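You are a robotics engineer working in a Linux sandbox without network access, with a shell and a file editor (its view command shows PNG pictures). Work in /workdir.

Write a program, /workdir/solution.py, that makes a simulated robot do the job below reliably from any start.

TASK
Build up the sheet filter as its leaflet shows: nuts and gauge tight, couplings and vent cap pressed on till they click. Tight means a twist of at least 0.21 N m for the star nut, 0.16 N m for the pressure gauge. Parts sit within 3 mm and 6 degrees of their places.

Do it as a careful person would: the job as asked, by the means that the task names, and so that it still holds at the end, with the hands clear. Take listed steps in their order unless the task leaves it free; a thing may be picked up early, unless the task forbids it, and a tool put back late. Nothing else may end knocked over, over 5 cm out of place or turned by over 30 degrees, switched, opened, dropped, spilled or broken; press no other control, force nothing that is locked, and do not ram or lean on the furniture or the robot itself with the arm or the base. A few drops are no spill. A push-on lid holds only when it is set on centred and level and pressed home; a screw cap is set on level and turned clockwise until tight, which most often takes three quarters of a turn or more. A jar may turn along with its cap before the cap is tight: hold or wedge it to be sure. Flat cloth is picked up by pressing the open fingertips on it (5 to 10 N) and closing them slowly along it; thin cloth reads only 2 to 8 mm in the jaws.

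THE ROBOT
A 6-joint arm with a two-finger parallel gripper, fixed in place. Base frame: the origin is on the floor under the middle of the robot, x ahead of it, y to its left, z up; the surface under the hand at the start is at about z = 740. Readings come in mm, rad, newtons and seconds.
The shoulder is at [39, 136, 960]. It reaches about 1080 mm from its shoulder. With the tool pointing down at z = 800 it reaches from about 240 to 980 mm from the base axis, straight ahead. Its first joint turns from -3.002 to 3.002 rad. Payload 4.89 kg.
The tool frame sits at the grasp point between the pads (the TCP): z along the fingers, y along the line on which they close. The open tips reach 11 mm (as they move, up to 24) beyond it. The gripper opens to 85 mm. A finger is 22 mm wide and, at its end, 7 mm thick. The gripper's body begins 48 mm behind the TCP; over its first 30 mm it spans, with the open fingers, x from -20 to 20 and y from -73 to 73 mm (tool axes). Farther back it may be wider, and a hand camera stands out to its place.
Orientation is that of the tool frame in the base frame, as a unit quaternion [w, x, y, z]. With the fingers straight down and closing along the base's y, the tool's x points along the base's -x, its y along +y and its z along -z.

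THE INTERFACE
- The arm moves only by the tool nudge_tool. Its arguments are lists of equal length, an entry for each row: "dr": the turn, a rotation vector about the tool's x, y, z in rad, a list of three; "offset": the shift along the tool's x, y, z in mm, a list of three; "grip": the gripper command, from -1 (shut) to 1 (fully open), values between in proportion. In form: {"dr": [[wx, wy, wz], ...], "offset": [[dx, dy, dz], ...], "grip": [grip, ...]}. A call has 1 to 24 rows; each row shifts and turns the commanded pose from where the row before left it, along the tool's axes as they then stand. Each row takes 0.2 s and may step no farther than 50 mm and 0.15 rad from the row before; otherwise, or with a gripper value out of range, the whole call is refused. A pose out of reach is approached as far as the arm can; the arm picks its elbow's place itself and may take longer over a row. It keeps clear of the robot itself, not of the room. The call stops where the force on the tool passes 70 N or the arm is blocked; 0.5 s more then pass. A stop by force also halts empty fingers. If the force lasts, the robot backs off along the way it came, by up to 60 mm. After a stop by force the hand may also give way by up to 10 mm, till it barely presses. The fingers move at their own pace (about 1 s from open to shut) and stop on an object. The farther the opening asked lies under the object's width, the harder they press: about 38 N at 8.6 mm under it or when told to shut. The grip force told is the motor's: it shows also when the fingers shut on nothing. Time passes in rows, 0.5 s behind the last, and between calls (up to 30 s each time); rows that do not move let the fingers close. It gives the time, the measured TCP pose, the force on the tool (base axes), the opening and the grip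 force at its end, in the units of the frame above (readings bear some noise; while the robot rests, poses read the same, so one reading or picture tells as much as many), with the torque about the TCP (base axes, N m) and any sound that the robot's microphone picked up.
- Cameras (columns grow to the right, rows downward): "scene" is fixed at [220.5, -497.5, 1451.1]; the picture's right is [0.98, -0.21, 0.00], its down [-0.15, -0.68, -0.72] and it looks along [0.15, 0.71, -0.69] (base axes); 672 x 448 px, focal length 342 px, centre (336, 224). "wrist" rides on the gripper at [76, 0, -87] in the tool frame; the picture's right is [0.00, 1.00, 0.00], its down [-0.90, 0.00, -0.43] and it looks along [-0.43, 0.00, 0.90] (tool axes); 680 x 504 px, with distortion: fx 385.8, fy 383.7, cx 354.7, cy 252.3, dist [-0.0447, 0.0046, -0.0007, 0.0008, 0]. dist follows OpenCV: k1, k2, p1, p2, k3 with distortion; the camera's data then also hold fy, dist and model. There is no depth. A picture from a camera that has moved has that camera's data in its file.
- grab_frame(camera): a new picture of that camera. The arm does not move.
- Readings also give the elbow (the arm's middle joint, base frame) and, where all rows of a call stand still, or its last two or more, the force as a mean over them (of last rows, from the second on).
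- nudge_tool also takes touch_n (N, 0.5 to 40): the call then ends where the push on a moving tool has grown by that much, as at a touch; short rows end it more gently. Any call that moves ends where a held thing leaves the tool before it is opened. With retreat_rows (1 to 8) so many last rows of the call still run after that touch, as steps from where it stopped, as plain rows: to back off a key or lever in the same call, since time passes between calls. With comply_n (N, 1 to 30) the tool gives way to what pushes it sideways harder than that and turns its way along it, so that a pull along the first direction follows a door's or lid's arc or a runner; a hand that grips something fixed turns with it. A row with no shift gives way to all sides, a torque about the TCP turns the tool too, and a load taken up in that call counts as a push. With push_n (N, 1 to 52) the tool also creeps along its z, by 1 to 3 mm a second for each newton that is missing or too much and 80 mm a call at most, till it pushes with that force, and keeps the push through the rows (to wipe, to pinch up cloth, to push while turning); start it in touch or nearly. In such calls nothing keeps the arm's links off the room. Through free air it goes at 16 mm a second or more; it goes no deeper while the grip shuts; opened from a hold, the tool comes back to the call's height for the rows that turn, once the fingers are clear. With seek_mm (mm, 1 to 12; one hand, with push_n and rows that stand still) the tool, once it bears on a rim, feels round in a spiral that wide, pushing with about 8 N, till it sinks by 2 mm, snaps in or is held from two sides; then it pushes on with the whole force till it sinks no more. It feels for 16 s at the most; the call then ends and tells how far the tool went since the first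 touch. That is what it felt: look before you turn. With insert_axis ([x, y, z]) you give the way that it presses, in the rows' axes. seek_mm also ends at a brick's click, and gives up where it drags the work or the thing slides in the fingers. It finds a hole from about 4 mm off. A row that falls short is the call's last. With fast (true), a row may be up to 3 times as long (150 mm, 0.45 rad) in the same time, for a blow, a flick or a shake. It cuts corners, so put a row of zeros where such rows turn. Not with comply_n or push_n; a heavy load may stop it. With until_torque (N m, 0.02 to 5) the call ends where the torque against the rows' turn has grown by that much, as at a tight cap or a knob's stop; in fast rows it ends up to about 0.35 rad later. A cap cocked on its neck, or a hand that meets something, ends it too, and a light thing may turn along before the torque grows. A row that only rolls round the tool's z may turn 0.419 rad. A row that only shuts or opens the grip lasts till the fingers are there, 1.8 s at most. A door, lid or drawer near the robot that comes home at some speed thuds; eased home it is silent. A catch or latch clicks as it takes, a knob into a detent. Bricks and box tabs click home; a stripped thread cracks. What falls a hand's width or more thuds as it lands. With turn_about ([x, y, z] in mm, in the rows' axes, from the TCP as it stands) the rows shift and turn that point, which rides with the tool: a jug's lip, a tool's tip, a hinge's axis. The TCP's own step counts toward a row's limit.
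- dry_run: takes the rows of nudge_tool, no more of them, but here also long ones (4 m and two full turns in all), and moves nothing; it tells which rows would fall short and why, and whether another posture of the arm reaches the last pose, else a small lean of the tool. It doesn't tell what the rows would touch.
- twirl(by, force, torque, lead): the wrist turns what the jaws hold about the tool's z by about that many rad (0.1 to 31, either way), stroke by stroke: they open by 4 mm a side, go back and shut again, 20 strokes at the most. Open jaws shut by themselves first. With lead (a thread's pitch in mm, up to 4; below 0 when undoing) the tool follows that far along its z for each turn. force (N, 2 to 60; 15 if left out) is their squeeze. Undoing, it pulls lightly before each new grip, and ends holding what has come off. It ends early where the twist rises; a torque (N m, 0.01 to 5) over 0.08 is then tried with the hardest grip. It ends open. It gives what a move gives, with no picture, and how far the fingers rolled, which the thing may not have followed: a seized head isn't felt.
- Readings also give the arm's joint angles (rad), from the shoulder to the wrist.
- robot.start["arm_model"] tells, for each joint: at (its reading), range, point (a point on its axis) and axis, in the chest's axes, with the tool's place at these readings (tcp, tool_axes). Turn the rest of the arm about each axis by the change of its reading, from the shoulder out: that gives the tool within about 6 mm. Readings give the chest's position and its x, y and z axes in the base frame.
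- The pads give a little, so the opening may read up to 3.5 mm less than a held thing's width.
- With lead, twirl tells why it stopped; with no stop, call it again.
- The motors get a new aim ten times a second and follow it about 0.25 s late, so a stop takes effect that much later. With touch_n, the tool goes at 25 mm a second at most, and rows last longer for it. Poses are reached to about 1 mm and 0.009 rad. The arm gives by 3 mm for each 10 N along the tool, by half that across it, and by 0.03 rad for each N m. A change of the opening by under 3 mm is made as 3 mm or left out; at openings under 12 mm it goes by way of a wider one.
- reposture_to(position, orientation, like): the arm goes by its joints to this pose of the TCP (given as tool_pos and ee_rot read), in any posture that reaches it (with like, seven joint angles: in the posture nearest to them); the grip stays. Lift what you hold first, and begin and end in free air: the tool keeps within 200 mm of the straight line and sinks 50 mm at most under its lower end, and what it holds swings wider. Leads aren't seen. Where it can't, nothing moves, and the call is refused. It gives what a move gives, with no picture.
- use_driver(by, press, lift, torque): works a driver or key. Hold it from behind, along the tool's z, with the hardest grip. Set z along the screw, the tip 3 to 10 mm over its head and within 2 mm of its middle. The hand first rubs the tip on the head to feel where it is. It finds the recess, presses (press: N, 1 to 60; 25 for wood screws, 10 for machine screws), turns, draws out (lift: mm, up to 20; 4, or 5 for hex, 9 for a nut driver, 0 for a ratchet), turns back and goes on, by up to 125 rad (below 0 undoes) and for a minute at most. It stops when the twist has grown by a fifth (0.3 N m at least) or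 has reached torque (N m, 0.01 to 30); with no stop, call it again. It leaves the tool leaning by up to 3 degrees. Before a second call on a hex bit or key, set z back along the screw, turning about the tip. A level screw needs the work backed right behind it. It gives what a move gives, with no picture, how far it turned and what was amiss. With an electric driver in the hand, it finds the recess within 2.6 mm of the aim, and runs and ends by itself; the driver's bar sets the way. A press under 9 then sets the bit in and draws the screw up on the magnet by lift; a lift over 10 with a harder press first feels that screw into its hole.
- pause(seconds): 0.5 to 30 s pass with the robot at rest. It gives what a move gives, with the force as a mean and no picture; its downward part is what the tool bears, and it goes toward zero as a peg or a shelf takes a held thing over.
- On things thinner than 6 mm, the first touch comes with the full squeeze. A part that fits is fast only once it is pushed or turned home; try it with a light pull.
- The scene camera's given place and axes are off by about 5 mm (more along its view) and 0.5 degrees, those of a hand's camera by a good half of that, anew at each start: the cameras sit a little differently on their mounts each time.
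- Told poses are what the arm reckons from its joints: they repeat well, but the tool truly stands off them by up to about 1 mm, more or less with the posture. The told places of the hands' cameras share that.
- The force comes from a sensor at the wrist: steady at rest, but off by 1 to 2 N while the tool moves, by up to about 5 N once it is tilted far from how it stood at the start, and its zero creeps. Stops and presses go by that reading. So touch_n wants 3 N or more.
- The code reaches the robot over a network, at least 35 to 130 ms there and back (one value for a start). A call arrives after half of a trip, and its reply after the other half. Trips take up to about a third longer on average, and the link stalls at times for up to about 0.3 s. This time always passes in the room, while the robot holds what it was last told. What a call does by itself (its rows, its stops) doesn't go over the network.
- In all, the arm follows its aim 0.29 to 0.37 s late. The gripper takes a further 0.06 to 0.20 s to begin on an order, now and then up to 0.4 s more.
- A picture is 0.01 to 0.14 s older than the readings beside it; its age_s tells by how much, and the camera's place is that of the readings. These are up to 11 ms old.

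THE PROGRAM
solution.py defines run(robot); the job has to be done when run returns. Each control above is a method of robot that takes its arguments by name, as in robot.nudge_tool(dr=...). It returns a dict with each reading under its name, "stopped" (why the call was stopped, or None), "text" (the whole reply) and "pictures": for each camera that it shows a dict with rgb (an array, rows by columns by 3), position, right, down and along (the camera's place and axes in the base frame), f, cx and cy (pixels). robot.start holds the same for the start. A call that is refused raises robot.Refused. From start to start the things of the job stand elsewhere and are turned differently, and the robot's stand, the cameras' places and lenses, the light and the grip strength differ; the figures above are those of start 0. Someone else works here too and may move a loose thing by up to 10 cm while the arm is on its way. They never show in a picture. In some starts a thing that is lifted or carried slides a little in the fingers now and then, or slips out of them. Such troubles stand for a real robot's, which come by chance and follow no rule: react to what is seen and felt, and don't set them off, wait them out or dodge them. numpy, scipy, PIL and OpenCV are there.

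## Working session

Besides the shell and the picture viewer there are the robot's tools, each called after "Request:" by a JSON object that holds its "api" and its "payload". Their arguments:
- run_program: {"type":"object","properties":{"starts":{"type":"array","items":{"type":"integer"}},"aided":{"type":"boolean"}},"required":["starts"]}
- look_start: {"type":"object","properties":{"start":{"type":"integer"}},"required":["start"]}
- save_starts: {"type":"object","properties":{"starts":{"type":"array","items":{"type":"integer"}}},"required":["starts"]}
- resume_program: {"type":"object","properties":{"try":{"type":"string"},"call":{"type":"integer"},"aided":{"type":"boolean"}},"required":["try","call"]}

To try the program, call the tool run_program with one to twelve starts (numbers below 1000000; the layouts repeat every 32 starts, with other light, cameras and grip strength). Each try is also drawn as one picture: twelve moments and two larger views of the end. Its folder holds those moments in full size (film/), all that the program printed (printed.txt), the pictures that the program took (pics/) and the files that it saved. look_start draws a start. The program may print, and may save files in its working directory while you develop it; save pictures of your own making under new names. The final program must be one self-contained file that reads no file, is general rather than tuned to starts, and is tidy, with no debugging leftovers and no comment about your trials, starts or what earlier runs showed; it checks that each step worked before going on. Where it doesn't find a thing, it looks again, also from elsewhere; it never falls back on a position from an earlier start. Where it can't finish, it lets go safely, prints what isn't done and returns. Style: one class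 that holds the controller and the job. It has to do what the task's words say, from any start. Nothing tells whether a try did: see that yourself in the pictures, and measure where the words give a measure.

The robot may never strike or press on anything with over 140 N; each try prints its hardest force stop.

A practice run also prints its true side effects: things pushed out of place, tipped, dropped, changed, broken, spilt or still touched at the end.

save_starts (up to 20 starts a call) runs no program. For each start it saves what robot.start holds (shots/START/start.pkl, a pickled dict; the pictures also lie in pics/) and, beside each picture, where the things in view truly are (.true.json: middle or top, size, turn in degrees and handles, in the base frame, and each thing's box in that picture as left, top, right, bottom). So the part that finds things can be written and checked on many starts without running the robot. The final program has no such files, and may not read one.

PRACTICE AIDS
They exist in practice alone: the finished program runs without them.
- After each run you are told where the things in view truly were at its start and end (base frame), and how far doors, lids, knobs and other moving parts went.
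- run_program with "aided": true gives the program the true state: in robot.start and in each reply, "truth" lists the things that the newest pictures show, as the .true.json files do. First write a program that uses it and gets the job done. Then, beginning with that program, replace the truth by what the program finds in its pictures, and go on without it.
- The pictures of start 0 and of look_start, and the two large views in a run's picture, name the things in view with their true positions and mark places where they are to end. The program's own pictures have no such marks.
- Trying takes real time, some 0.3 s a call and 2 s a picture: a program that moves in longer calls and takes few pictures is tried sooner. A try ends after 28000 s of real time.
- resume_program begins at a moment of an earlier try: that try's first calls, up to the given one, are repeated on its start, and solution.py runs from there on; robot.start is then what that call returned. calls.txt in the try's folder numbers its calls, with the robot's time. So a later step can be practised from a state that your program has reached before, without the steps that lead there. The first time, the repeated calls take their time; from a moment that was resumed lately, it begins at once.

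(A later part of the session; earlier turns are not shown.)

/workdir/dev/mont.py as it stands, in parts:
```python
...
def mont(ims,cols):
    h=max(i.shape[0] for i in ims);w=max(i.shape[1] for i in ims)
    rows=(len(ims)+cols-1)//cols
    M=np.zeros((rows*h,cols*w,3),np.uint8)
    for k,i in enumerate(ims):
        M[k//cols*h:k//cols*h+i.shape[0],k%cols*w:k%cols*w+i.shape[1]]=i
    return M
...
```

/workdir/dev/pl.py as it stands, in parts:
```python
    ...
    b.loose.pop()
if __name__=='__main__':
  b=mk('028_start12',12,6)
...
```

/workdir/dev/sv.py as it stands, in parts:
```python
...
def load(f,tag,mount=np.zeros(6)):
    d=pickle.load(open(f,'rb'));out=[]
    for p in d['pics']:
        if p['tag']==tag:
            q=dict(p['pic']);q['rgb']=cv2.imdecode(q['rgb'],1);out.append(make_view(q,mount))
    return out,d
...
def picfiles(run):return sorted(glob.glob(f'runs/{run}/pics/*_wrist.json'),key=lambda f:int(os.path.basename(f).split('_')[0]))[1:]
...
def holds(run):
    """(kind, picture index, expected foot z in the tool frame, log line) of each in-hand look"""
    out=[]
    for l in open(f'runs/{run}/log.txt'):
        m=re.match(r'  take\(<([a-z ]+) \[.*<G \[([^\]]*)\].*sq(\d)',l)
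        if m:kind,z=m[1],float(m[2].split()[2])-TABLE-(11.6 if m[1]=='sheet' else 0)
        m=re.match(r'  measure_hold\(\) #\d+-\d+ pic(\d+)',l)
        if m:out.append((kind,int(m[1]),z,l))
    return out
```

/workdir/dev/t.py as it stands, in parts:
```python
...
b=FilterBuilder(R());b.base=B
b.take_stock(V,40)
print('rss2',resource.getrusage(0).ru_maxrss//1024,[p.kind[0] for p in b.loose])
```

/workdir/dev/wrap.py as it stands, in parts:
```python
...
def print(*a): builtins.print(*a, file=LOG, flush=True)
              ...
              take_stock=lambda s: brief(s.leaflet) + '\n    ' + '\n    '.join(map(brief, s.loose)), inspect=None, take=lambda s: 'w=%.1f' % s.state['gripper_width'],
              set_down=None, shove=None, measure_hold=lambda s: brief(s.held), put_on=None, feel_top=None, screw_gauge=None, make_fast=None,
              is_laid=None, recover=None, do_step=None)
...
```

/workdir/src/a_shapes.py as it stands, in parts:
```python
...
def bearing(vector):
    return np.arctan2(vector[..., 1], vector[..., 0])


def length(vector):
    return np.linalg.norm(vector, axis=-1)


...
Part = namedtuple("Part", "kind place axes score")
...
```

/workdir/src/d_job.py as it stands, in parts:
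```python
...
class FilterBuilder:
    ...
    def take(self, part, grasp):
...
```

Request:
{"api": "run_program", "payload": {"starts": [3,7,8,11,12,20,30,14], "aided": true}}

```text
start 3: the program ran to its end; ended at 2301 s after 1068 calls; force stops 0; side effects: none; picture: runs/029_start3/film.png
truly, at the start (base frame, mm): filter sheet middle [527.0, 418.0, 754.0], turned -41.0 degrees; filter plate middle [959.0, 65.0, 746.0], turned -119.0 degrees; filter sheet middle [581.0, 479.0, 754.0], turned -41.0 degrees; filter plate middle [923.0, 212.0, 746.0], turned -171.0 degrees; filter sheet middle [635.0, 541.0, 754.0], turned -41.0 degrees; filter plate middle [739.0, 65.0, 746.0], turned -121.0 degrees; filter sheet middle [689.0, 603.0, 754.0], turned -41.0 degrees; pressure cover middle [993.0, 306.0, 752.0], turned -52.0 degrees; star nut middle [846.0, 414.0, 750.0], turned -87.0 degrees; star nut middle [1098.0, 219.0, 750.0], turned 166.0 degrees; pressure gauge middle [492.0, 262.0, 755.0], turned -93.0 degrees; hose coupling middle [654.0, 197.0, 750.0], turned 46.0 degrees; hose coupling middle [772.0, 536.0, 750.0], turned 82.0 degrees; vent cap middle [642.0, 404.0, 749.0], turned 119.0 degrees
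truly, at the end (base frame, mm): filter sheet middle [774.0, 351.0, 822.0], turned 135.0 degrees; filter plate middle [774.0, 351.0, 814.0], turned 135.0 degrees; filter plate middle [761.0, 302.0, 788.0], turned 135.0 degrees; filter sheet middle [774.0, 350.0, 780.0], turned 134.0 degrees; filter plate middle [774.0, 350.0, 788.0], turned 134.0 degrees; pressure cover middle [774.0, 351.0, 837.0], turned 135.0 degrees; thrust collar middle [737.0, 387.0, 838.0], turned -158.0 degrees; thrust collar middle [810.0, 314.0, 848.0], turned -115.0 degrees; star nut middle [811.0, 314.0, 870.0], turned -105.0 degrees; star nut middle [737.0, 387.0, 870.0], turned -165.0 degrees; pressure gauge middle [722.0, 298.0, 789.0], turned 49.0 degrees; hose coupling middle [644.0, 186.0, 750.0], turned -47.0 degrees; hose coupling middle [761.0, 538.0, 750.0], turned 172.0 degrees; vent cap middle [552.0, 364.0, 748.0], turned -163.0 degrees; filter leaflet middle [980.0, 536.0, 873.0], turned -47.0 degrees; sheet rest middle [608.0, 510.0, 746.0], turned -41.0 degrees
EXC Abort('limit t=2300.9 fitted=13')
fitted 13

start 7: the program ran to its end; ended at 2309 s after 1091 calls; force stops 0; side effects: none; picture: runs/029_start7/film.png
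truly, at the start (base frame, mm): filter sheet middle [861.0, -308.0, 754.0], turned 73.0 degrees; filter plate middle [907.0, -72.0, 746.0], turned 175.0 degrees; filter sheet middle [783.0, -284.0, 754.0], turned 73.0 degrees; filter plate middle [824.0, 140.0, 746.0], turned -106.0 degrees; filter sheet middle [704.0, -260.0, 754.0], turned 73.0 degrees; filter plate middle [582.0, 154.0, 746.0], turned 85.0 degrees; filter sheet middle [626.0, -235.0, 754.0], turned 73.0 degrees; pressure cover middle [591.0, -74.0, 752.0], turned 78.0 degrees; thrust collar middle [570.0, 255.0, 744.0], turned -27.0 degrees; star nut middle [889.0, 253.0, 750.0], turned 167.0 degrees; star nut middle [426.0, 268.0, 750.0], turned -88.0 degrees; pressure gauge middle [512.0, -418.0, 755.0], turned -154.0 degrees; hose coupling middle [707.0, -416.0, 750.0], turned 155.0 degrees; hose coupling middle [545.0, -328.0, 750.0], turned 120.0 degrees; vent cap middle [628.0, -496.0, 749.0], turned 172.0 degrees
truly, at the end (base frame, mm): filter sheet middle [704.0, -51.0, 780.0], turned -90.0 degrees; filter plate middle [704.0, -50.0, 820.0], turned -90.0 degrees; filter plate middle [704.0, -50.0, 804.0], turned 90.0 degrees; filter sheet middle [751.0, 28.0, 788.0], turned -90.0 degrees; filter plate middle [706.0, -49.0, 788.0], turned 90.0 degrees; pressure cover middle [705.0, -51.0, 838.0], turned 90.0 degrees; star nut middle [705.0, 2.0, 870.0], turned 31.0 degrees; star nut middle [705.0, -102.0, 870.0], turned 90.0 degrees; pressure gauge middle [779.0, -50.0, 789.0], turned 120.0 degrees; hose coupling middle [707.0, -416.0, 750.0], turned 155.0 degrees; hose coupling middle [781.0, 11.0, 797.0], turned -157.0 degrees; sheet rest middle [743.0, -273.0, 746.0], turned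 73.0 degrees
EXC Abort('limit t=2309.2 fitted=14')
fitted 14

start 8: the program ran to its end; ended at 2365 s after 1067 calls; force stops 0; side effects: none; picture: runs/029_start8/film.png
truly, at the start (base frame, mm): filter sheet middle [401.0, 490.0, 754.0], turned -52.0 degrees; filter plate middle [787.0, 96.0, 746.0], turned 134.0 degrees; filter sheet middle [465.0, 541.0, 754.0], turned -52.0 degrees; filter plate middle [766.0, 400.0, 746.0], turned 138.0 degrees; filter sheet middle [529.0, 592.0, 754.0], turned -52.0 degrees; filter plate middle [599.0, 160.0, 746.0], turned -131.0 degrees; filter sheet middle [593.0, 643.0, 754.0], turned -52.0 degrees; pressure cover middle [939.0, 241.0, 752.0], turned 54.0 degrees; thrust collar middle [713.0, 197.0, 744.0], turned -54.0 degrees; thrust collar middle [833.0, 423.0, 744.0], turned 25.0 degrees; star nut middle [760.0, 294.0, 750.0], turned -118.0 degrees; star nut middle [787.0, 213.0, 750.0], turned 58.0 degrees; pressure gauge middle [345.0, 434.0, 755.0], turned 83.0 degrees; hose coupling middle [464.0, 661.0, 750.0], turned 39.0 degrees; hose coupling middle [230.0, 666.0, 750.0], turned -132.0 degrees
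truly, at the end (base frame, mm): filter sheet middle [634.0, 421.0, 814.0], turned 135.0 degrees; filter plate middle [598.0, 400.0, 791.0], turned 135.0 degrees; filter sheet middle [547.0, 432.0, 793.0], turned 134.0 degrees; pressure cover middle [939.0, 241.0, 752.0], turned 54.0 degrees; thrust collar middle [833.0, 423.0, 744.0], turned 25.0 degrees; star nut middle [760.0, 294.0, 750.0], turned -118.0 degrees; star nut middle [787.0, 213.0, 750.0], turned 58.0 degrees; pressure gauge middle [345.0, 434.0, 755.0], turned 83.0 degrees; hose coupling middle [464.0, 661.0, 750.0], turned 39.0 degrees; hose coupling middle [230.0, 666.0, 750.0], turned -132.0 degrees; must cup middle [940.0, 121.0, 761.0], turned -45.0 degrees; mash bag middle [898.0, 22.0, 766.0], turned -45.0 degrees; silver-hooped basket half middle [1035.0, 24.0, 776.0], turned 135.0 degrees; black-hooped basket half middle [1111.0, 100.0, 776.0], turned -45.0 degrees; mash bag middle [990.0, -70.0, 766.0], turned -45.0 degrees
EXC Abort('limit t=2365.1 fitted=6')
fitted 6

start 11: the program ran to its end; ended at 2203 s after 1079 calls; force stops 0; side effects: none; picture: runs/029_start11/film.png
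truly, at the start (base frame, mm): filter sheet middle [429.0, 403.0, 754.0], turned -41.0 degrees; filter plate middle [486.0, 193.0, 746.0], turned -41.0 degrees; filter sheet middle [483.0, 465.0, 754.0], turned -41.0 degrees; filter plate middle [826.0, 130.0, 746.0], turned 33.0 degrees; filter sheet middle [536.0, 527.0, 754.0], turned -41.0 degrees; filter plate middle [891.0, 296.0, 746.0], turned -18.0 degrees; filter sheet middle [590.0, 589.0, 754.0], turned -41.0 degrees; pressure cover middle [1080.0, 234.0, 752.0], turned -33.0 degrees; thrust collar middle [833.0, 386.0, 744.0], turned -15.0 degrees; star nut middle [754.0, 194.0, 750.0], turned -123.0 degrees; star nut middle [738.0, -77.0, 750.0], turned 73.0 degrees; pressure gauge middle [532.0, 692.0, 755.0], turned 140.0 degrees; hose coupling middle [460.0, 666.0, 750.0], turned 52.0 degrees; hose coupling middle [360.0, 382.0, 750.0], turned -39.0 degrees; vent cap middle [590.0, 759.0, 749.0], turned 174.0 degrees; sheet rest middle [510.0, 496.0, 746.0], turned -41.0 degrees
truly, at the end (base frame, mm): filter sheet middle [704.0, 350.0, 828.0], turned -45.0 degrees; filter plate middle [704.0, 351.0, 788.0], turned -45.0 degrees; filter sheet middle [703.0, 350.0, 796.0], turned -45.0 degrees; filter plate middle [704.0, 350.0, 804.0], turned -46.0 degrees; filter sheet middle [704.0, 350.0, 812.0], turned 135.0 degrees; filter plate middle [704.0, 350.0, 820.0], turned 135.0 degrees; filter sheet middle [704.0, 350.0, 780.0], turned -45.0 degrees; pressure cover middle [704.0, 350.0, 842.0], turned 135.0 degrees; thrust collar middle [740.0, 313.0, 848.0], turned 139.0 degrees; star nut middle [740.0, 314.0, 870.0], turned 14.0 degrees; star nut middle [667.0, 387.0, 870.0], turned 75.0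 degrees; pressure gauge middle [651.0, 298.0, 789.0], turned -139.0 degrees; hose coupling middle [609.0, 341.0, 792.0], turned 175.0 degrees; hose coupling middle [694.0, 255.0, 792.0], turned -153.0 degrees; vent cap middle [704.0, 350.0, 853.0], turned 48.0 degrees; sheet rest middle [508.0, 497.0, 746.0], turned -41.0 degrees
fitted 16

start 12: the program ran to its end; ended at 2310 s after 855 calls; force stops 1, the hardest at 87 N; side effects: none; picture: runs/029_start12/film.png
truly, at the start (base frame, mm): filter sheet middle [269.0, 407.0, 754.0], turned -61.0 degrees; filter plate middle [677.0, 78.0, 746.0], turned 43.0 degrees; filter sheet middle [340.0, 447.0, 754.0], turned -61.0 degrees; filter plate middle [429.0, 220.0, 746.0], turned -42.0 degrees; filter sheet middle [411.0, 488.0, 754.0], turned -61.0 degrees; filter plate middle [905.0, 179.0, 746.0], turned -16.0 degrees; filter sheet middle [483.0, 528.0, 754.0], turned -61.0 degrees; pressure cover middle [747.0, 251.0, 752.0], turned -95.0 degrees; thrust collar middle [943.0, 334.0, 744.0], turned 21.0 degrees; thrust collar middle [388.0, 124.0, 744.0], turned -21.0 degrees; star nut middle [753.0, 35.0, 750.0], turned -128.0 degrees; star nut middle [723.0, 390.0, 750.0], turned -119.0 degrees; pressure gauge middle [216.0, 552.0, 755.0], turned 20.0 degrees; hose coupling middle [285.0, 568.0, 750.0], turned 123.0 degrees; hose coupling middle [493.0, 750.0, 750.0], turned 55.0 degrees; vent cap middle [327.0, 691.0, 749.0], turned -47.0 degrees
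truly, at the end (base frame, mm): filter plate middle [563.0, 349.0, 791.0], turned -45.0 degrees; filter sheet middle [540.0, 310.0, 777.0], turned 136.0 degrees; filter plate middle [562.0, 350.0, 807.0], turned -45.0 degrees; filter sheet middle [562.0, 351.0, 815.0], turned 135.0 degrees; filter plate middle [664.0, 371.0, 746.0], turned -33.0 degrees; pressure cover middle [747.0, 251.0, 752.0], turned -95.0 degrees; thrust collar middle [388.0, 124.0, 744.0], turned -21.0 degrees; pressure gauge middle [216.0, 552.0, 755.0], turned 20.0 degrees; sheet rest middle [376.0, 468.0, 746.0], turned -61.0 degrees; must cup middle [870.0, 49.0, 761.0], turned -45.0 degrees; mash bag middle [828.0, -49.0, 766.0], turned -45.0 degrees; filter leaflet middle [734.0, 581.0, 873.0], turned -46.0 degrees
EXC Abort('limit t=2310.0 fitted=6')
fitted 6

start 20: the program ran to its end; ended at 2302 s after 1097 calls; force stops 0; side effects: none; picture: runs/029_start20/film.png
truly, at the start (base frame, mm): filter sheet middle [570.0, 337.0, 754.0], turned -110.0 degrees; filter plate middle [482.0, -112.0, 746.0], turned -57.0 degrees; filter sheet middle [647.0, 309.0, 754.0], turned -110.0 degrees; filter plate middle [614.0, -151.0, 746.0], turned -82.0 degrees; filter sheet middle [725.0, 281.0, 754.0], turned -110.0 degrees; filter plate middle [722.0, -191.0, 746.0], turned -79.0 degrees; filter sheet middle [802.0, 253.0, 754.0], turned -110.0 degrees; pressure cover middle [810.0, -91.0, 752.0], turned -85.0 degrees; thrust collar middle [652.0, -302.0, 744.0], turned 162.0 degrees; thrust collar middle [900.0, -265.0, 744.0], turned 18.0 degrees; star nut middle [827.0, 19.0, 750.0], turned -139.0 degrees; star nut middle [763.0, -299.0, 750.0], turned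 152.0 degrees; pressure gauge middle [481.0, 41.0, 755.0], turned -173.0 degrees; hose coupling middle [776.0, 527.0, 750.0], turned 176.0 degrees; hose coupling middle [969.0, 336.0, 750.0], turned -159.0 degrees; vent cap middle [820.0, 445.0, 749.0], turned -44.0 degrees
truly, at the end (base frame, mm): filter sheet middle [659.0, 92.0, 785.0], turned 85.0 degrees; filter plate middle [694.0, 50.0, 811.0], turned -90.0 degrees; filter sheet middle [695.0, 50.0, 803.0], turned 90.0 degrees; filter plate middle [665.0, -157.0, 746.0], turned 75.0 degrees; filter sheet middle [695.0, 49.0, 780.0], turned 90.0 degrees; filter plate middle [696.0, 50.0, 788.0], turned -90.0 degrees; filter sheet middle [643.0, 133.0, 781.0], turned 91.0 degrees; pressure cover middle [810.0, -91.0, 752.0], turned -85.0 degrees; star nut middle [830.0, 18.0, 750.0], turned -141.0 degrees; star nut middle [763.0, -299.0, 750.0], turned 152.0 degrees; pressure gauge middle [481.0, 41.0, 755.0], turned -173.0 degrees; hose coupling middle [776.0, 527.0, 750.0], turned 176.0 degrees; hose coupling middle [969.0, 336.0, 750.0], turned -159.0 degrees; vent cap middle [820.0, 445.0, 749.0], turned -44.0 degrees; sheet rest middle [686.0, 295.0, 746.0], turned -110.0 degrees; filter leaflet middle [975.0, 78.0, 873.0], turned -91.0 degrees
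EXC Abort('limit t=2302.0 fitted=6')
fitted 6

start 30: the program ran to its end; ended at 2305 s after 983 calls; force stops 0; side effects: none; picture: runs/029_start30/film.png
truly, at the start (base frame, mm): filter sheet middle [406.0, 336.0, 754.0], turned -45.0 degrees; filter plate middle [684.0, -79.0, 746.0], turned -74.0 degrees; filter sheet middle [464.0, 394.0, 754.0], turned -45.0 degrees; filter plate middle [435.0, 182.0, 746.0], turned -145.0 degrees; filter sheet middle [522.0, 452.0, 754.0], turned -45.0 degrees; filter plate middle [536.0, 53.0, 746.0], turned -70.0 degrees; filter sheet middle [580.0, 510.0, 754.0], turned -45.0 degrees; pressure cover middle [717.0, 90.0, 752.0], turned 146.0 degrees; thrust collar middle [763.0, 242.0, 744.0], turned 13.0 degrees; thrust collar middle [844.0, 77.0, 744.0], turned 157.0 degrees; star nut middle [804.0, -13.0, 750.0], turned 113.0 degrees; star nut middle [704.0, 345.0, 750.0], turned -71.0 degrees; pressure gauge middle [361.0, 605.0, 755.0], turned -94.0 degrees; hose coupling middle [455.0, 593.0, 750.0], turned -55.0 degrees; hose coupling middle [306.0, 304.0, 750.0], turned -88.0 degrees; vent cap middle [293.0, 473.0, 749.0], turned 32.0 degrees
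truly, at the end (base frame, mm): filter sheet middle [543.0, 300.0, 770.0], turned -54.0 degrees; filter plate middle [632.0, 280.0, 784.0], turned -45.0 degrees; filter sheet middle [632.0, 280.0, 792.0], turned -45.0 degrees; filter plate middle [633.0, 279.0, 800.0], turned 135.0 degrees; filter sheet middle [633.0, 279.0, 808.0], turned -45.0 degrees; filter plate middle [633.0, 281.0, 816.0], turned -45.0 degrees; filter sheet middle [633.0, 281.0, 824.0], turned -45.0 degrees; pressure cover middle [633.0, 280.0, 838.0], turned 135.0 degrees; thrust collar middle [597.0, 316.0, 844.0], turned 68.0 degrees; thrust collar middle [670.0, 243.0, 844.0], turned 94.0 degrees; star nut middle [670.0, 243.0, 870.0], turned -45.0 degrees; star nut middle [732.0, 119.0, 754.0], turned -75.0 degrees; pressure gauge middle [361.0, 605.0, 755.0], turned -94.0 degrees; hose coupling middle [455.0, 593.0, 750.0], turned -55.0 degrees; hose coupling middle [306.0, 304.0, 750.0], turned -88.0 degrees; vent cap middle [293.0, 473.0, 749.0], turned 32.0 degrees
EXC Abort('limit t=2305.0 fitted=11')
fitted 11

start 14: the program ran to its end; ended at 2315 s after 1110 calls; force stops 0; side effects: none; picture: runs/029_start14/film.png
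truly, at the start (base frame, mm): filter sheet middle [446.0, 488.0, 754.0], turned -44.0 degrees; filter plate middle [705.0, 243.0, 746.0], turned -62.0 degrees; filter sheet middle [502.0, 547.0, 754.0], turned -44.0 degrees; filter plate middle [783.0, 288.0, 746.0], turned -45.0 degrees; filter sheet middle [559.0, 606.0, 754.0], turned -44.0 degrees; filter plate middle [760.0, 519.0, 746.0], turned 148.0 degrees; filter sheet middle [616.0, 666.0, 754.0], turned -44.0 degrees; pressure cover middle [889.0, 339.0, 752.0], turned -145.0 degrees; thrust collar middle [607.0, 215.0, 744.0], turned 38.0 degrees; thrust collar middle [573.0, 98.0, 744.0], turned -14.0 degrees; star nut middle [799.0, 86.0, 750.0], turned 155.0 degrees; pressure gauge middle [612.0, 797.0, 755.0], turned 121.0 degrees; hose coupling middle [546.0, 364.0, 750.0], turned -53.0 degrees
truly, at the end (base frame, mm): 
EXC Abort('limit t=2314.8 fitted=13')
fitted 13
```

```bash
cd /workdir; export OMP_NUM_THREADS=1 OPENBLAS_NUM_THREADS=1; cat > dev/drops.py <<'EOF'
from dev.sv import *
def cases(pref):
    for f in sorted(glob.glob(f'runs/{pref}_*/cal.pkl')):
        d=os.path.dirname(f);c=pickle.load(open(f,'rb'));B=Part(*c['base']);L=open(d+'/log.txt').read().split('\n')
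        for i,l in enumerate(L):
            if l.startswith('DROP'):
                j=next((j for j in range(i,len(L)) if L[j].startswith('STEP')),len(L)-1)
                yield d,c,B,l,L[i:j+1]
def brief_case(d,c,B,l,seg):
    kind=l[5:l.index(' at')];s=''
    for x in seg:
        if x.startswith('  inspect'):s+='i' if '-> <' in x else '.'
        elif x.startswith('  take_stock'):s+='S'
        elif x.startswith('  take('):s+='t' if 'RAISED' in x else 'T'
        elif x.startswith('  shove'):s+='x' if 'RAISED' in x else 'P'
        elif x.startswith('  set_down'):s+='D'
        elif x.startswith('  is_laid'):s+='L' if 'True' in x else 'l'
        elif x.startswith('  put_on'):s+='!' if 'RAISED' in x else 'O'
    pics=[int(m[1]) for x in seg for m in [re.search(r'^  (?:inspect|is_laid).*pic(\d+)-',x)] if m]
    tr=None;drop=np.array(re.search(r'\[(.*)\]',l)[1].split(),float)
    k0=pics[0] if pics else 0
    goalz={tuple(np.round(t['centre'])) for T in c['truth'][:k0] for t in T or []}
    for T in c['truth'][k0:k0+8]:
        C=[t for t in T or [] if t['name']==NAME[kind] and all(length(np.array(t['centre'])-g)>4 for g in goalz)]
        if C and tr is None:tr=min(C,key=lambda t:length(((t['centre']-B.place)@B.axes-drop)[:2]))
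    where=f"{((tr['centre']-B.place)@B.axes).round().astype(int)} tilt{tr['tilt']} yaw{(tr['yaw']-np.degrees(bearing(B.axes[:,0]))+90)%180-90:.0f}" if tr else '?'
    return f"{d[9:]} p{k0} {kind} {drop.astype(int)} -> {where} {s[1:45]} {' '.join(seg[-1].split()[-2:]) if seg[-1].startswith('STEP') else 'cut'}"
if __name__=='__main__':
    for x in cases(sys.argv[1]):print(brief_case(*x))
EOF
python -m dev.drops 029
```

```text
start11 p24 sheet [  0   0 164] -> [-26  69   7] tilt171 yaw-3 liiTO ok 88s
start11 p33 blue plate [ -20 -122   81] -> ? iiTO ok 52s
start11 p40 sheet [-108 -146   58] -> [-1 -1 56] tilt0 yaw-0 iiTO ok 64s
start11 p47 red plate [ 90 -77  90] -> [  93 -114   16] tilt9 yaw63 iiTDiTO ok 93s
start11 p56 sheet [  0   0 163] -> [-24  86   2] tilt180 yaw4 liiTO ok 67s
start11 p65 blue plate [  3  26 168] -> ? l.iiTDiTO ok 107s
start11 p78 sheet [-54 -36 164] -> [-91 -56  29] tilt34 yaw6 .i.i.i.S.i.i.iiTO ok 250s
start11 p126 cover [ 71 -73 126] -> [ 100 -121   18] tilt14 yaw17 .iiTO ok 100s
start11 p135 collar [ 88  22 166] -> [111  44   4] tilt0 yaw18 liiTO ok 79s
start11 p146 collar [ 25 -63 137] -> [  45 -122    4] tilt0 yaw27 .iiTO ok 96s
start11 p161 nut [ 66 -16 176] -> [  28 -120   10] tilt0 yaw-21 liiTO ok 150s
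start11 p170 nut [ 50 -76 131] -> [  60 -294   14] tilt90 yaw-10 iiTDiTO ok 104s
start11 p179 gauge [-42 -77  99] -> [-180 -125   18] tilt92 yaw60 l..i..SSiT!DliTDiTO ok 331s
start11 p239 vent cap [  0   0 181] -> [-27   6 113] tilt0 yaw-46 .iiTDiTO ok 128s
start11 p252 blue coupling [ 60 -74  94] -> [ 202 -222   10] tilt90 yaw-42 ...iiTDiTO ok 160s
start11 p271 red coupling [-60 -74  90] -> [-90 -26  18] tilt90 yaw1 iPiit.iiPiTDiTO ok 252s
start12 p27 sheet [  0   0 163] -> [  9 -44  37] tilt170 yaw1 l.iiPiiPiiPiiPiiPiiPliiPi.i.i.i.SiTO ok 586s
start12 p101 blue plate [ 49 -63 159] -> [ 100 -136   13] tilt174 yaw32 .iiTO ok 62s
start12 p110 sheet [-23  75 161] -> [-35  96   7] tilt4 yaw57 iTO ok 50s
start12 p115 red plate [  0   0 168] -> [  8 -49  55] tilt143 yaw3 l..iiTDiTO ok 102s
start12 p130 sheet [-116   86   58] -> [-132   79   13] tilt14 yaw-77 iTO ok 49s
start12 p135 blue plate [ 41  49 165] -> [56 87  6] tilt0 yaw12 iitititit FAILED 115s
start14 p27 sheet [  -7 -115   78] -> [ -21 -131   15] tilt31 yaw-4 iPitiP.iitiPiiPitit FAILED 265s
start14 p51 blue plate [  0   0 168] -> [ 15 173  25] tilt125 yaw0 l....SiPiTO ok 216s
start14 p85 sheet [ -8 -24 164] -> ? l.iiTDiTO ok 110s
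start14 p98 red plate [ 53  48 165] -> [86 70 12] tilt14 yaw-25 iiTO ok 61s
start14 p105 sheet [-42  69 124] -> ? iitititit FAILED 104s
start14 p117 blue plate [ 53 -37 166] -> [ 0 -1 60] tilt0 yaw0 .iiTO ok 73s
start14 p126 sheet [-116   88   58] -> ? itit.iitiTD FAILED 116s
start14 p140 cover [ 57  58 155] -> [ 0 -1 90] tilt0 yaw-1 iiTO ok 58s
start14 p147 collar [  93 -117   74] -> [ 105 -150    4] tilt0 yaw40 iiTO ok 58s
start14 p154 collar [ 11 -84 103] -> [52  0 96] tilt0 yaw-20 .iiTDiTO ok 99s
start14 p165 nut [ 52   0 176] -> [ 123 -181   10] tilt0 yaw-22 l.i..iiTO ok 109s
start14 p184 nut [-52   0 176] -> ? l.iiTDiT!DliT!Dli.iiTDiT!DliT! FAILED 287s
start14 p222 gauge [-60 -87  99] -> ? i.i.iit...i.SiTO ok 262s
start14 p267 vent cap [-65 -54 175] -> ? .iiPitiTDiPiPiPiPiPiPiP cut
start20 p28 sheet [-20  37 161] -> [-45  65   9] tilt7 yaw21 liititiTO ok 158s
start20 p41 blue plate [ 13  23 168] -> [39 85 15] tilt173 yaw-17 l.iit.iiTO ok 101s
start20 p95 red plate [ 81 -32 166] -> [127 -32  21] tilt14 yaw25 ..iiT!DliT!DliT!DliT! FAILED 294s
start20 p121 sheet [-18  -9 164] -> [-68 -44  49] tilt47 yaw-0 l....S..i....i..S...i...i..S..i..it FAILED 626s
start20 p244 blue plate [  0   0 168] -> [ 14 -47  52] tilt51 yaw5 l....SitiPiiTDiTO ok 281s
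start3 p25 sheet [-46  83 114] -> [-52  79  14] tilt11 yaw-8 iTD.iiTDiTO ok 154s
start3 p38 blue plate [-21 -74 162] -> [ -23 -169   11] tilt168 yaw12 .iiTO ok 68s
start3 p47 sheet [-72  93  78] -> [-101  104   16] tilt13 yaw6 iiTO ok 56s
start3 p54 red plate [  1   0 167] -> [ 24 -38  47] tilt63 yaw6 l....S........S........S........S.... FAILED 669s
start3 p186 sheet [-63 -51 163] -> [-107  -76   29] tilt23 yaw-5 ...iiTO ok 90s
start3 p199 blue plate [ 77 -68 127] -> [ 105 -116   12] tilt15 yaw18 .iiTO ok 70s
start3 p215 cover [ 34  56 129] -> [45 77 18] tilt14 yaw-13 iTDiTO ok 107s
start3 p222 collar [ 52   0 170] -> [112  -5   4] tilt180 yaw-16 liiTDiTO ok 97s
start3 p235 collar [ 64 -97  83] -> [ 100 -163    9] tilt90 yaw62 iiTDiTO ok 145s
start3 p246 nut [ 52   0 176] -> ? l.iiTDiTO ok 153s
start3 p293 nut [  53 -105   82] -> [  80 -139   13] tilt56 yaw53 iiTDiTO ok 310s
start3 p302 gauge [-12 -91  96] -> [ -51 -131   16] tilt64 yaw-62 l...i.SiT!DliTO ok 216s
start3 p0 vent cap [  0   0 171] -> [-131  -55    9] tilt0 yaw-16  cut
start30 p29 sheet [  0   0 163] -> [-13  57  16] tilt166 yaw-0 liiP..iiPiiPiiP..iiPiiP.iiPiiPiiP..iiP..iiPi FAILED 905s
start30 p115 blue plate [ 17 -13 168] -> [ 35 -53  41] tilt25 yaw-0 l.iiTDiTO ok 105s
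start30 p128 sheet [-147  -86   78] -> [-177  -60   14] tilt0 yaw-0 .iiTDiTO ok 90s
start30 p139 red plate [-29 -87 121] -> [ -32 -145   11] tilt5 yaw29 iiTO ok 54s
start30 p146 sheet [-91 -54 160] -> [-129  -75   22] tilt10 yaw-1 .iiTDiTO ok 86s
start30 p157 blue plate [  1   0 168] -> [   5 -205    6] tilt0 yaw1 l....SiTO ok 205s
start30 p195 sheet [-19 -11 164] -> [-78 -49  30] tilt149 yaw-9 l..i.i.SiTO ok 222s
start30 p236 cover [  39 -105   83] -> [  59 -135   12] tilt0 yaw-6 iiTO ok 52s
start30 p243 collar [ 96   1 166] -> [133   2   4] tilt0 yaw-6 liiTO ok 67s
start30 p252 collar [-46  23 169] -> [-37 163   9] tilt90 yaw-81 l.iiPiPiTO ok 153s
start30 p267 nut [ 52   0 176] -> [91 24 21] tilt168 yaw-26 l.iiT!DlitiiTDiTDiTO ok 233s
start7 p28 sheet [-92 -55 159] -> [-129  -77   32] tilt13 yaw-9 .iiTO ok 105s
start7 p37 blue plate [ 53 -22 166] -> [125 -21  12] tilt5 yaw37 l.iiTO ok 89s
start7 p57 red plate [ 104 -150   67] -> [ 128 -142   12] tilt6 yaw-41 iTO ok 50s
start7 p62 sheet [-32 -89 101] -> [ -52 -119   14] tilt0 yaw-6 iiTDitiTO ok 102s
start7 p73 blue plate [-34 -47 164] -> [ -10 -153   10] tilt176 yaw48 l.iiTO ok 80s
start7 p84 sheet [-90  93  75] -> [-119   94   15] tilt2 yaw-9 iTDitiT!l.i..i.S........S.... FAILED 448s
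start7 p163 cover [ 15  21 169] -> [33 84 17] tilt6 yaw16 liiTDiTO ok 123s
start7 p174 collar [ 92  21 166] -> [126  40   4] tilt0 yaw15 liiTO ok 78s
start7 p183 collar [-52   0 170] -> [-25  -7 104] tilt0 yaw70 li.iiP.i.i.iiTO ok 165s
start7 p210 nut [102 -37 148] -> [133 -59  10] tilt0 yaw26 iiTO ok 69s
start7 p219 nut [102  68 107] -> [143  53  14] tilt90 yaw10 iiTDiTO ok 133s
start7 p228 gauge [  0 -74  96] -> [ -78 -129   16] tilt64 yaw-84 liiTDiTO ok 113s
start7 p239 vent cap [-43   7 184] -> [-80 148   9] tilt0 yaw83 i.iiTDiTO ok 125s
start7 p258 blue coupling [-42 -69 108] -> [-154  -24   10] tilt90 yaw58 ...iiTDiTO....S cut
start8 p27 sheet [ -7 -15 164] -> [-22 -43  44] tilt3 yaw23 l.iiTDiTO ok 124s
start8 p40 blue plate [ 13 -17 168] -> [ 31 -42  43] tilt17 yaw2 l.iiTO ok 69s
start8 p51 sheet [  0   0 164] -> [-32  86   6] tilt171 yaw12 liiTDiTDiT!iTDiTO ok 159s
start8 p68 red plate [  1  49 171] -> [10 78  6] tilt0 yaw2 liiPiTO ok 97s
start8 p79 sheet [ -30 -129   73] -> [ -41 -143   18] tilt14 yaw74 iTO ok 48s
start8 p84 blue plate [  0   0 168] -> [-10 -42  51] tilt61 yaw-0 l....SiP.i.i..SiP.i.i.iiP.iiPiiP.i.i..S.iiP. FAILED 1463s
start8 p345 sheet [-33 -12 163] -> [-69 -52  53] tilt57 yaw-1 l....S........ cut
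```

```bash
cd /workdir && cat > dev/case.py <<'EOF'
from dev.drops import *
def show(pref,name,n=14,skip=0,pat=''):
    for x in cases(pref):
        if brief_case(*x).startswith(name):
            d,c,B,l,seg=x
            def loc(m):
                p=np.array(m[2].split(),float)
                return m[1]+str(((p-B.place)@B.axes).round(1)).replace('  ',' ') if len(p)==3 and p[2]>700 else m[0]
            out=[re.sub(r'(<[a-zG ]+ |p=)\[([^\]]*)\]',loc,y) for y in seg[1:] if not y.startswith(('  recover','    <')) and re.search(pat,y)]
            out=[re.sub(r"inspect\(<.*> (\d+) M\)",r"insp\1",y) for y in out]
            out=[re.sub(r" #\d+-\d+| t=\d+| cpu=[\d.]+|#\d+ nudge_tool |, 'insert_axis[^}]*| s(inf|\d\.\d+)|stopped in |: the force on the tool changed by.*|take\(<[^>]*>",'',y) for y in out]
            print('==',name);print('\n'.join(re.sub(' +',' ',y)[:200] for y in out[skip:skip+n] if y.startswith(' ')))
if __name__=='__main__':
    for a in sys.argv[2:]:
        a=a.split(',');show(sys.argv[1],a[0],*map(int,a[1:3]),*a[3:])
EOF
python -m dev.case 029 "start12 p135,10,2" "start14 p27,14,2" "start14 p105,8,2" "start14 p126,10,2" "start20 p28,12,2"
```

```text
== start12 p135
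 insp120 pic135-137 -> <blue plate [58.1 86.9 -0. ] z[ 0 0 100] yaw147> 
 insp120 pic137-139 -> <blue plate [58.1 86.8 -0. ] z[ 0 0 100] yaw-33> 
 {'touch_n': 6} p=[58.3 88.4 36.5] F=[-0.6 0.7 -0.6] w=58.0 gf=0.1 row 4
 <G [58.1 86.8 23.6] z[ 0 0 -100] o58 d9.5 p0 sq1>) RAISED the fingers met something on their way to the blue plate w=58.0 gf=0.0 F=[-1.1, 0.0, -0.4]
 insp120 pic139-141 -> <blue plate [57.7 86.7 -0. ] z[ 0 0 100] yaw147> 
 {'touch_n': 6} p=[57.9 88.1 36.9] F=[ 2.5 3. -0.8] w=57.5 gf=0.1 row 5
 <G [57.7 86.7 23.6] z[ 0 0 -100] o58 d9.5 p0 sq1>) RAISED the fingers met something on their way to the blue plate w=58.0 gf=0.0 F=[-1.1, -0.2, -0.1]
 insp120 pic141-143 -> <blue plate [58.2 86.9 -0. ] z[ 0 0 100] yaw147> 
== start14 p27
 insp120 pic27-29 -> <sheet [ -20.3 -132.9 12. ] z[34 30 89] yaw-49> 
 {'touch_n': 4} p=[ 65. -136. 27.4] F=[0.4 1.1 0.8] w=0.0 gf=40.8 
 {'touch_n': 15} p=[ 19.9 -136.6 28.1] F=[1.3 1. 1.1] w=0.0 gf=40.9 
 shove(<sheet [ -20.3 -132.9 12. ] z[34 30 89] yaw-49>) pic29-29 -> 
 insp120 pic29-31 -> <sheet [ -54.1 -131.1 12.3] z[35 31 88] yaw132> 
 {'touch_n': 6} p=[-106. -126.8 28.7] F=[0.5 0.2 2.2] w=61.2 gf=0.1 row 5
 <G [-106.8 -127.3 25.1] z[-23 26 -94] o61 d2.2 p20 sq0>) RAISED the fingers met something on their way to the sheet w=61.2 gf=0.1 F=[0.5, 0.8, 0.7]
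 insp120 pic31-33 -> <sheet [ -54.2 -131.4 11.3] z[31 28 91] yaw-48> 
 {'touch_n': 4} p=[-113.7 -89.7 27.4] F=[0. 1.7 0.8] w=0.0 gf=44.4 
 {'touch_n': 15} p=[-108.2 -104.3 27.7] F=[-4.9 0.5 1.6] w=0.0 gf=44.7 row 6
 shove(<sheet [ -54.2 -131.4 11.3] z[31 28 91] yaw-48>) pic33-33 -> 
 insp120 pic33-35 -> 
 insp250 pic35-37 -> <sheet [ -52.9 -136.7 11.9] z[32 29 90] yaw133> 
== start14 p105
 insp120 pic105-107 -> <sheet [-68.9 91.3 -0. ] z[ 0 0 100] yaw135> 
 insp120 pic107-109 -> <sheet [-69.2 90.8 -0. ] z[ 0 0 100] yaw135> 
 {'touch_n': 6} p=[-69.2 90.6 21.4] F=[0.7 1.7 0.7] w=65.2 gf=0.1 
 <G [-69.2 90.8 21.9] z[ 0 0 -100] o65 d3.2 p0 sq1>) RAISED the jaws did not close on the sheet w=49.2 gf=0.2 F=[0.4, 2.0, 4.1]
 insp120 pic109-111 -> <sheet [-69.1 90.9 -0. ] z[ 0 0 100] yaw135> 
 {'touch_n': 6} p=[-68.6 90.5 22.6] F=[0.2 1.6 0.2] w=65.2 gf=0.1 
 <G [-69.1 90.9 21.9] z[ 0 0 -100] o65 d3.2 p0 sq1>) RAISED the jaws did not close on the sheet w=49.2 gf=0.6 F=[-0.1, 0.9, 4.0]
== start14 p126
 insp120 pic126-128 -> <sheet [-69.2 97.4 -0. ] z[ 0 0 100] yaw135> 
 {'touch_n': 6} p=[-68.9 97.4 22.2] F=[0.3 2. 0.6] w=65.2 gf=0.0 
 <G [-69.2 97.4 21.9] z[ 0 0 -100] o65 d3.2 p0 sq1>) RAISED the jaws did not close on the sheet w=49.2 gf=0.5 F=[-0.7, 1.2, 4.0]
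 insp120 pic128-130 -> <sheet [-69.1 97.7 -0. ] z[ 0 0 100] yaw135> 
 {'touch_n': 6} p=[-68.9 97.9 22. ] F=[0. 1.6 1.3] w=65.2 gf=0.0 
 <G [-69.1 97.7 21.9] z[ 0 0 -100] o65 d3.2 p0 sq1>) RAISED the jaws did not close on the sheet w=49.6 gf=1.1 F=[-0.2, 1.8, 4.0]
 insp120 pic130-132 -> 
 insp250 pic132-134 -> <sheet [-159.2 69.6 10.5] z[ 0 0 100] yaw136> 
== start20 p28
 is_laid(sheet) pic28-30 -> False 
 insp120 pic30-32 -> <sheet [-43.9 64.1 7.3] z[10 -5 99] yaw-69> 
 insp120 pic32-34 -> <sheet [-43.9 64.5 7.5] z[11 -5 99] yaw-69> 
 {'touch_n': 6} p=[-41.9 68.5 41.2] F=[ 1.8 0.1 -1.5] w=58.0 gf=0.1 row 4
 <G [-43. 66.6 28. ] z[-11 5 -99] o58 d4.5 p0 sq1>) RAISED the fingers met something on their way to the sheet w=58.0 gf=0.0 F=[-0.1, 0.7, -0.7]
 insp120 pic34-36 -> <sheet [-43.8 64.5 7.2] z[11 -4 99] yaw-69> 
 {'touch_n': 6} p=[-42.9 68.4 35.8] F=[ 1.5 1. -1. ] w=58.0 gf=0.2 row 4
 <G [-43. 66.5 27.9] z[-11 4 -99] o58 d4.2 p0 sq1>) RAISED the fingers met something on their way to the sheet w=58.0 gf=0.0 F=[-0.2, 0.2, -0.9]
 insp120 pic36-38 -> <sheet [-43.7 64.6 7.2] z[10 -4 99] yaw-69> 
 {'touch_n': 6} p=[-42.5 67.7 28.9] F=[ 3.4 -0.9 1.2] w=58.0 gf=0.1 
```

```bash
cd /workdir && export OMP_NUM_THREADS=1 OPENBLAS_NUM_THREADS=1; cat > dev/show.py <<'EOF'
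from dev.sv import *
ims=[]
for a in sys.argv[2:]:
    s,k=a.split(':');im=cv2.imread(picfiles(f'{sys.argv[1]}_start{s}')[int(k)][:-4]+'png');im=cv2.resize(im,(510,378),interpolation=cv2.INTER_AREA)
    cv2.putText(im,a,(5,20),0,.7,(0,255,255),2);ims.append(im)
cv2.imwrite('dev/o.png',mont(ims,4 if len(ims)>6 else 3))
EOF
python -m dev.show 029 12:105 7:77 20:125 20:128 3:58 3:61 8:88 8:91 8:349 12:31 30:31 14:53
```

```text
(no output)
```

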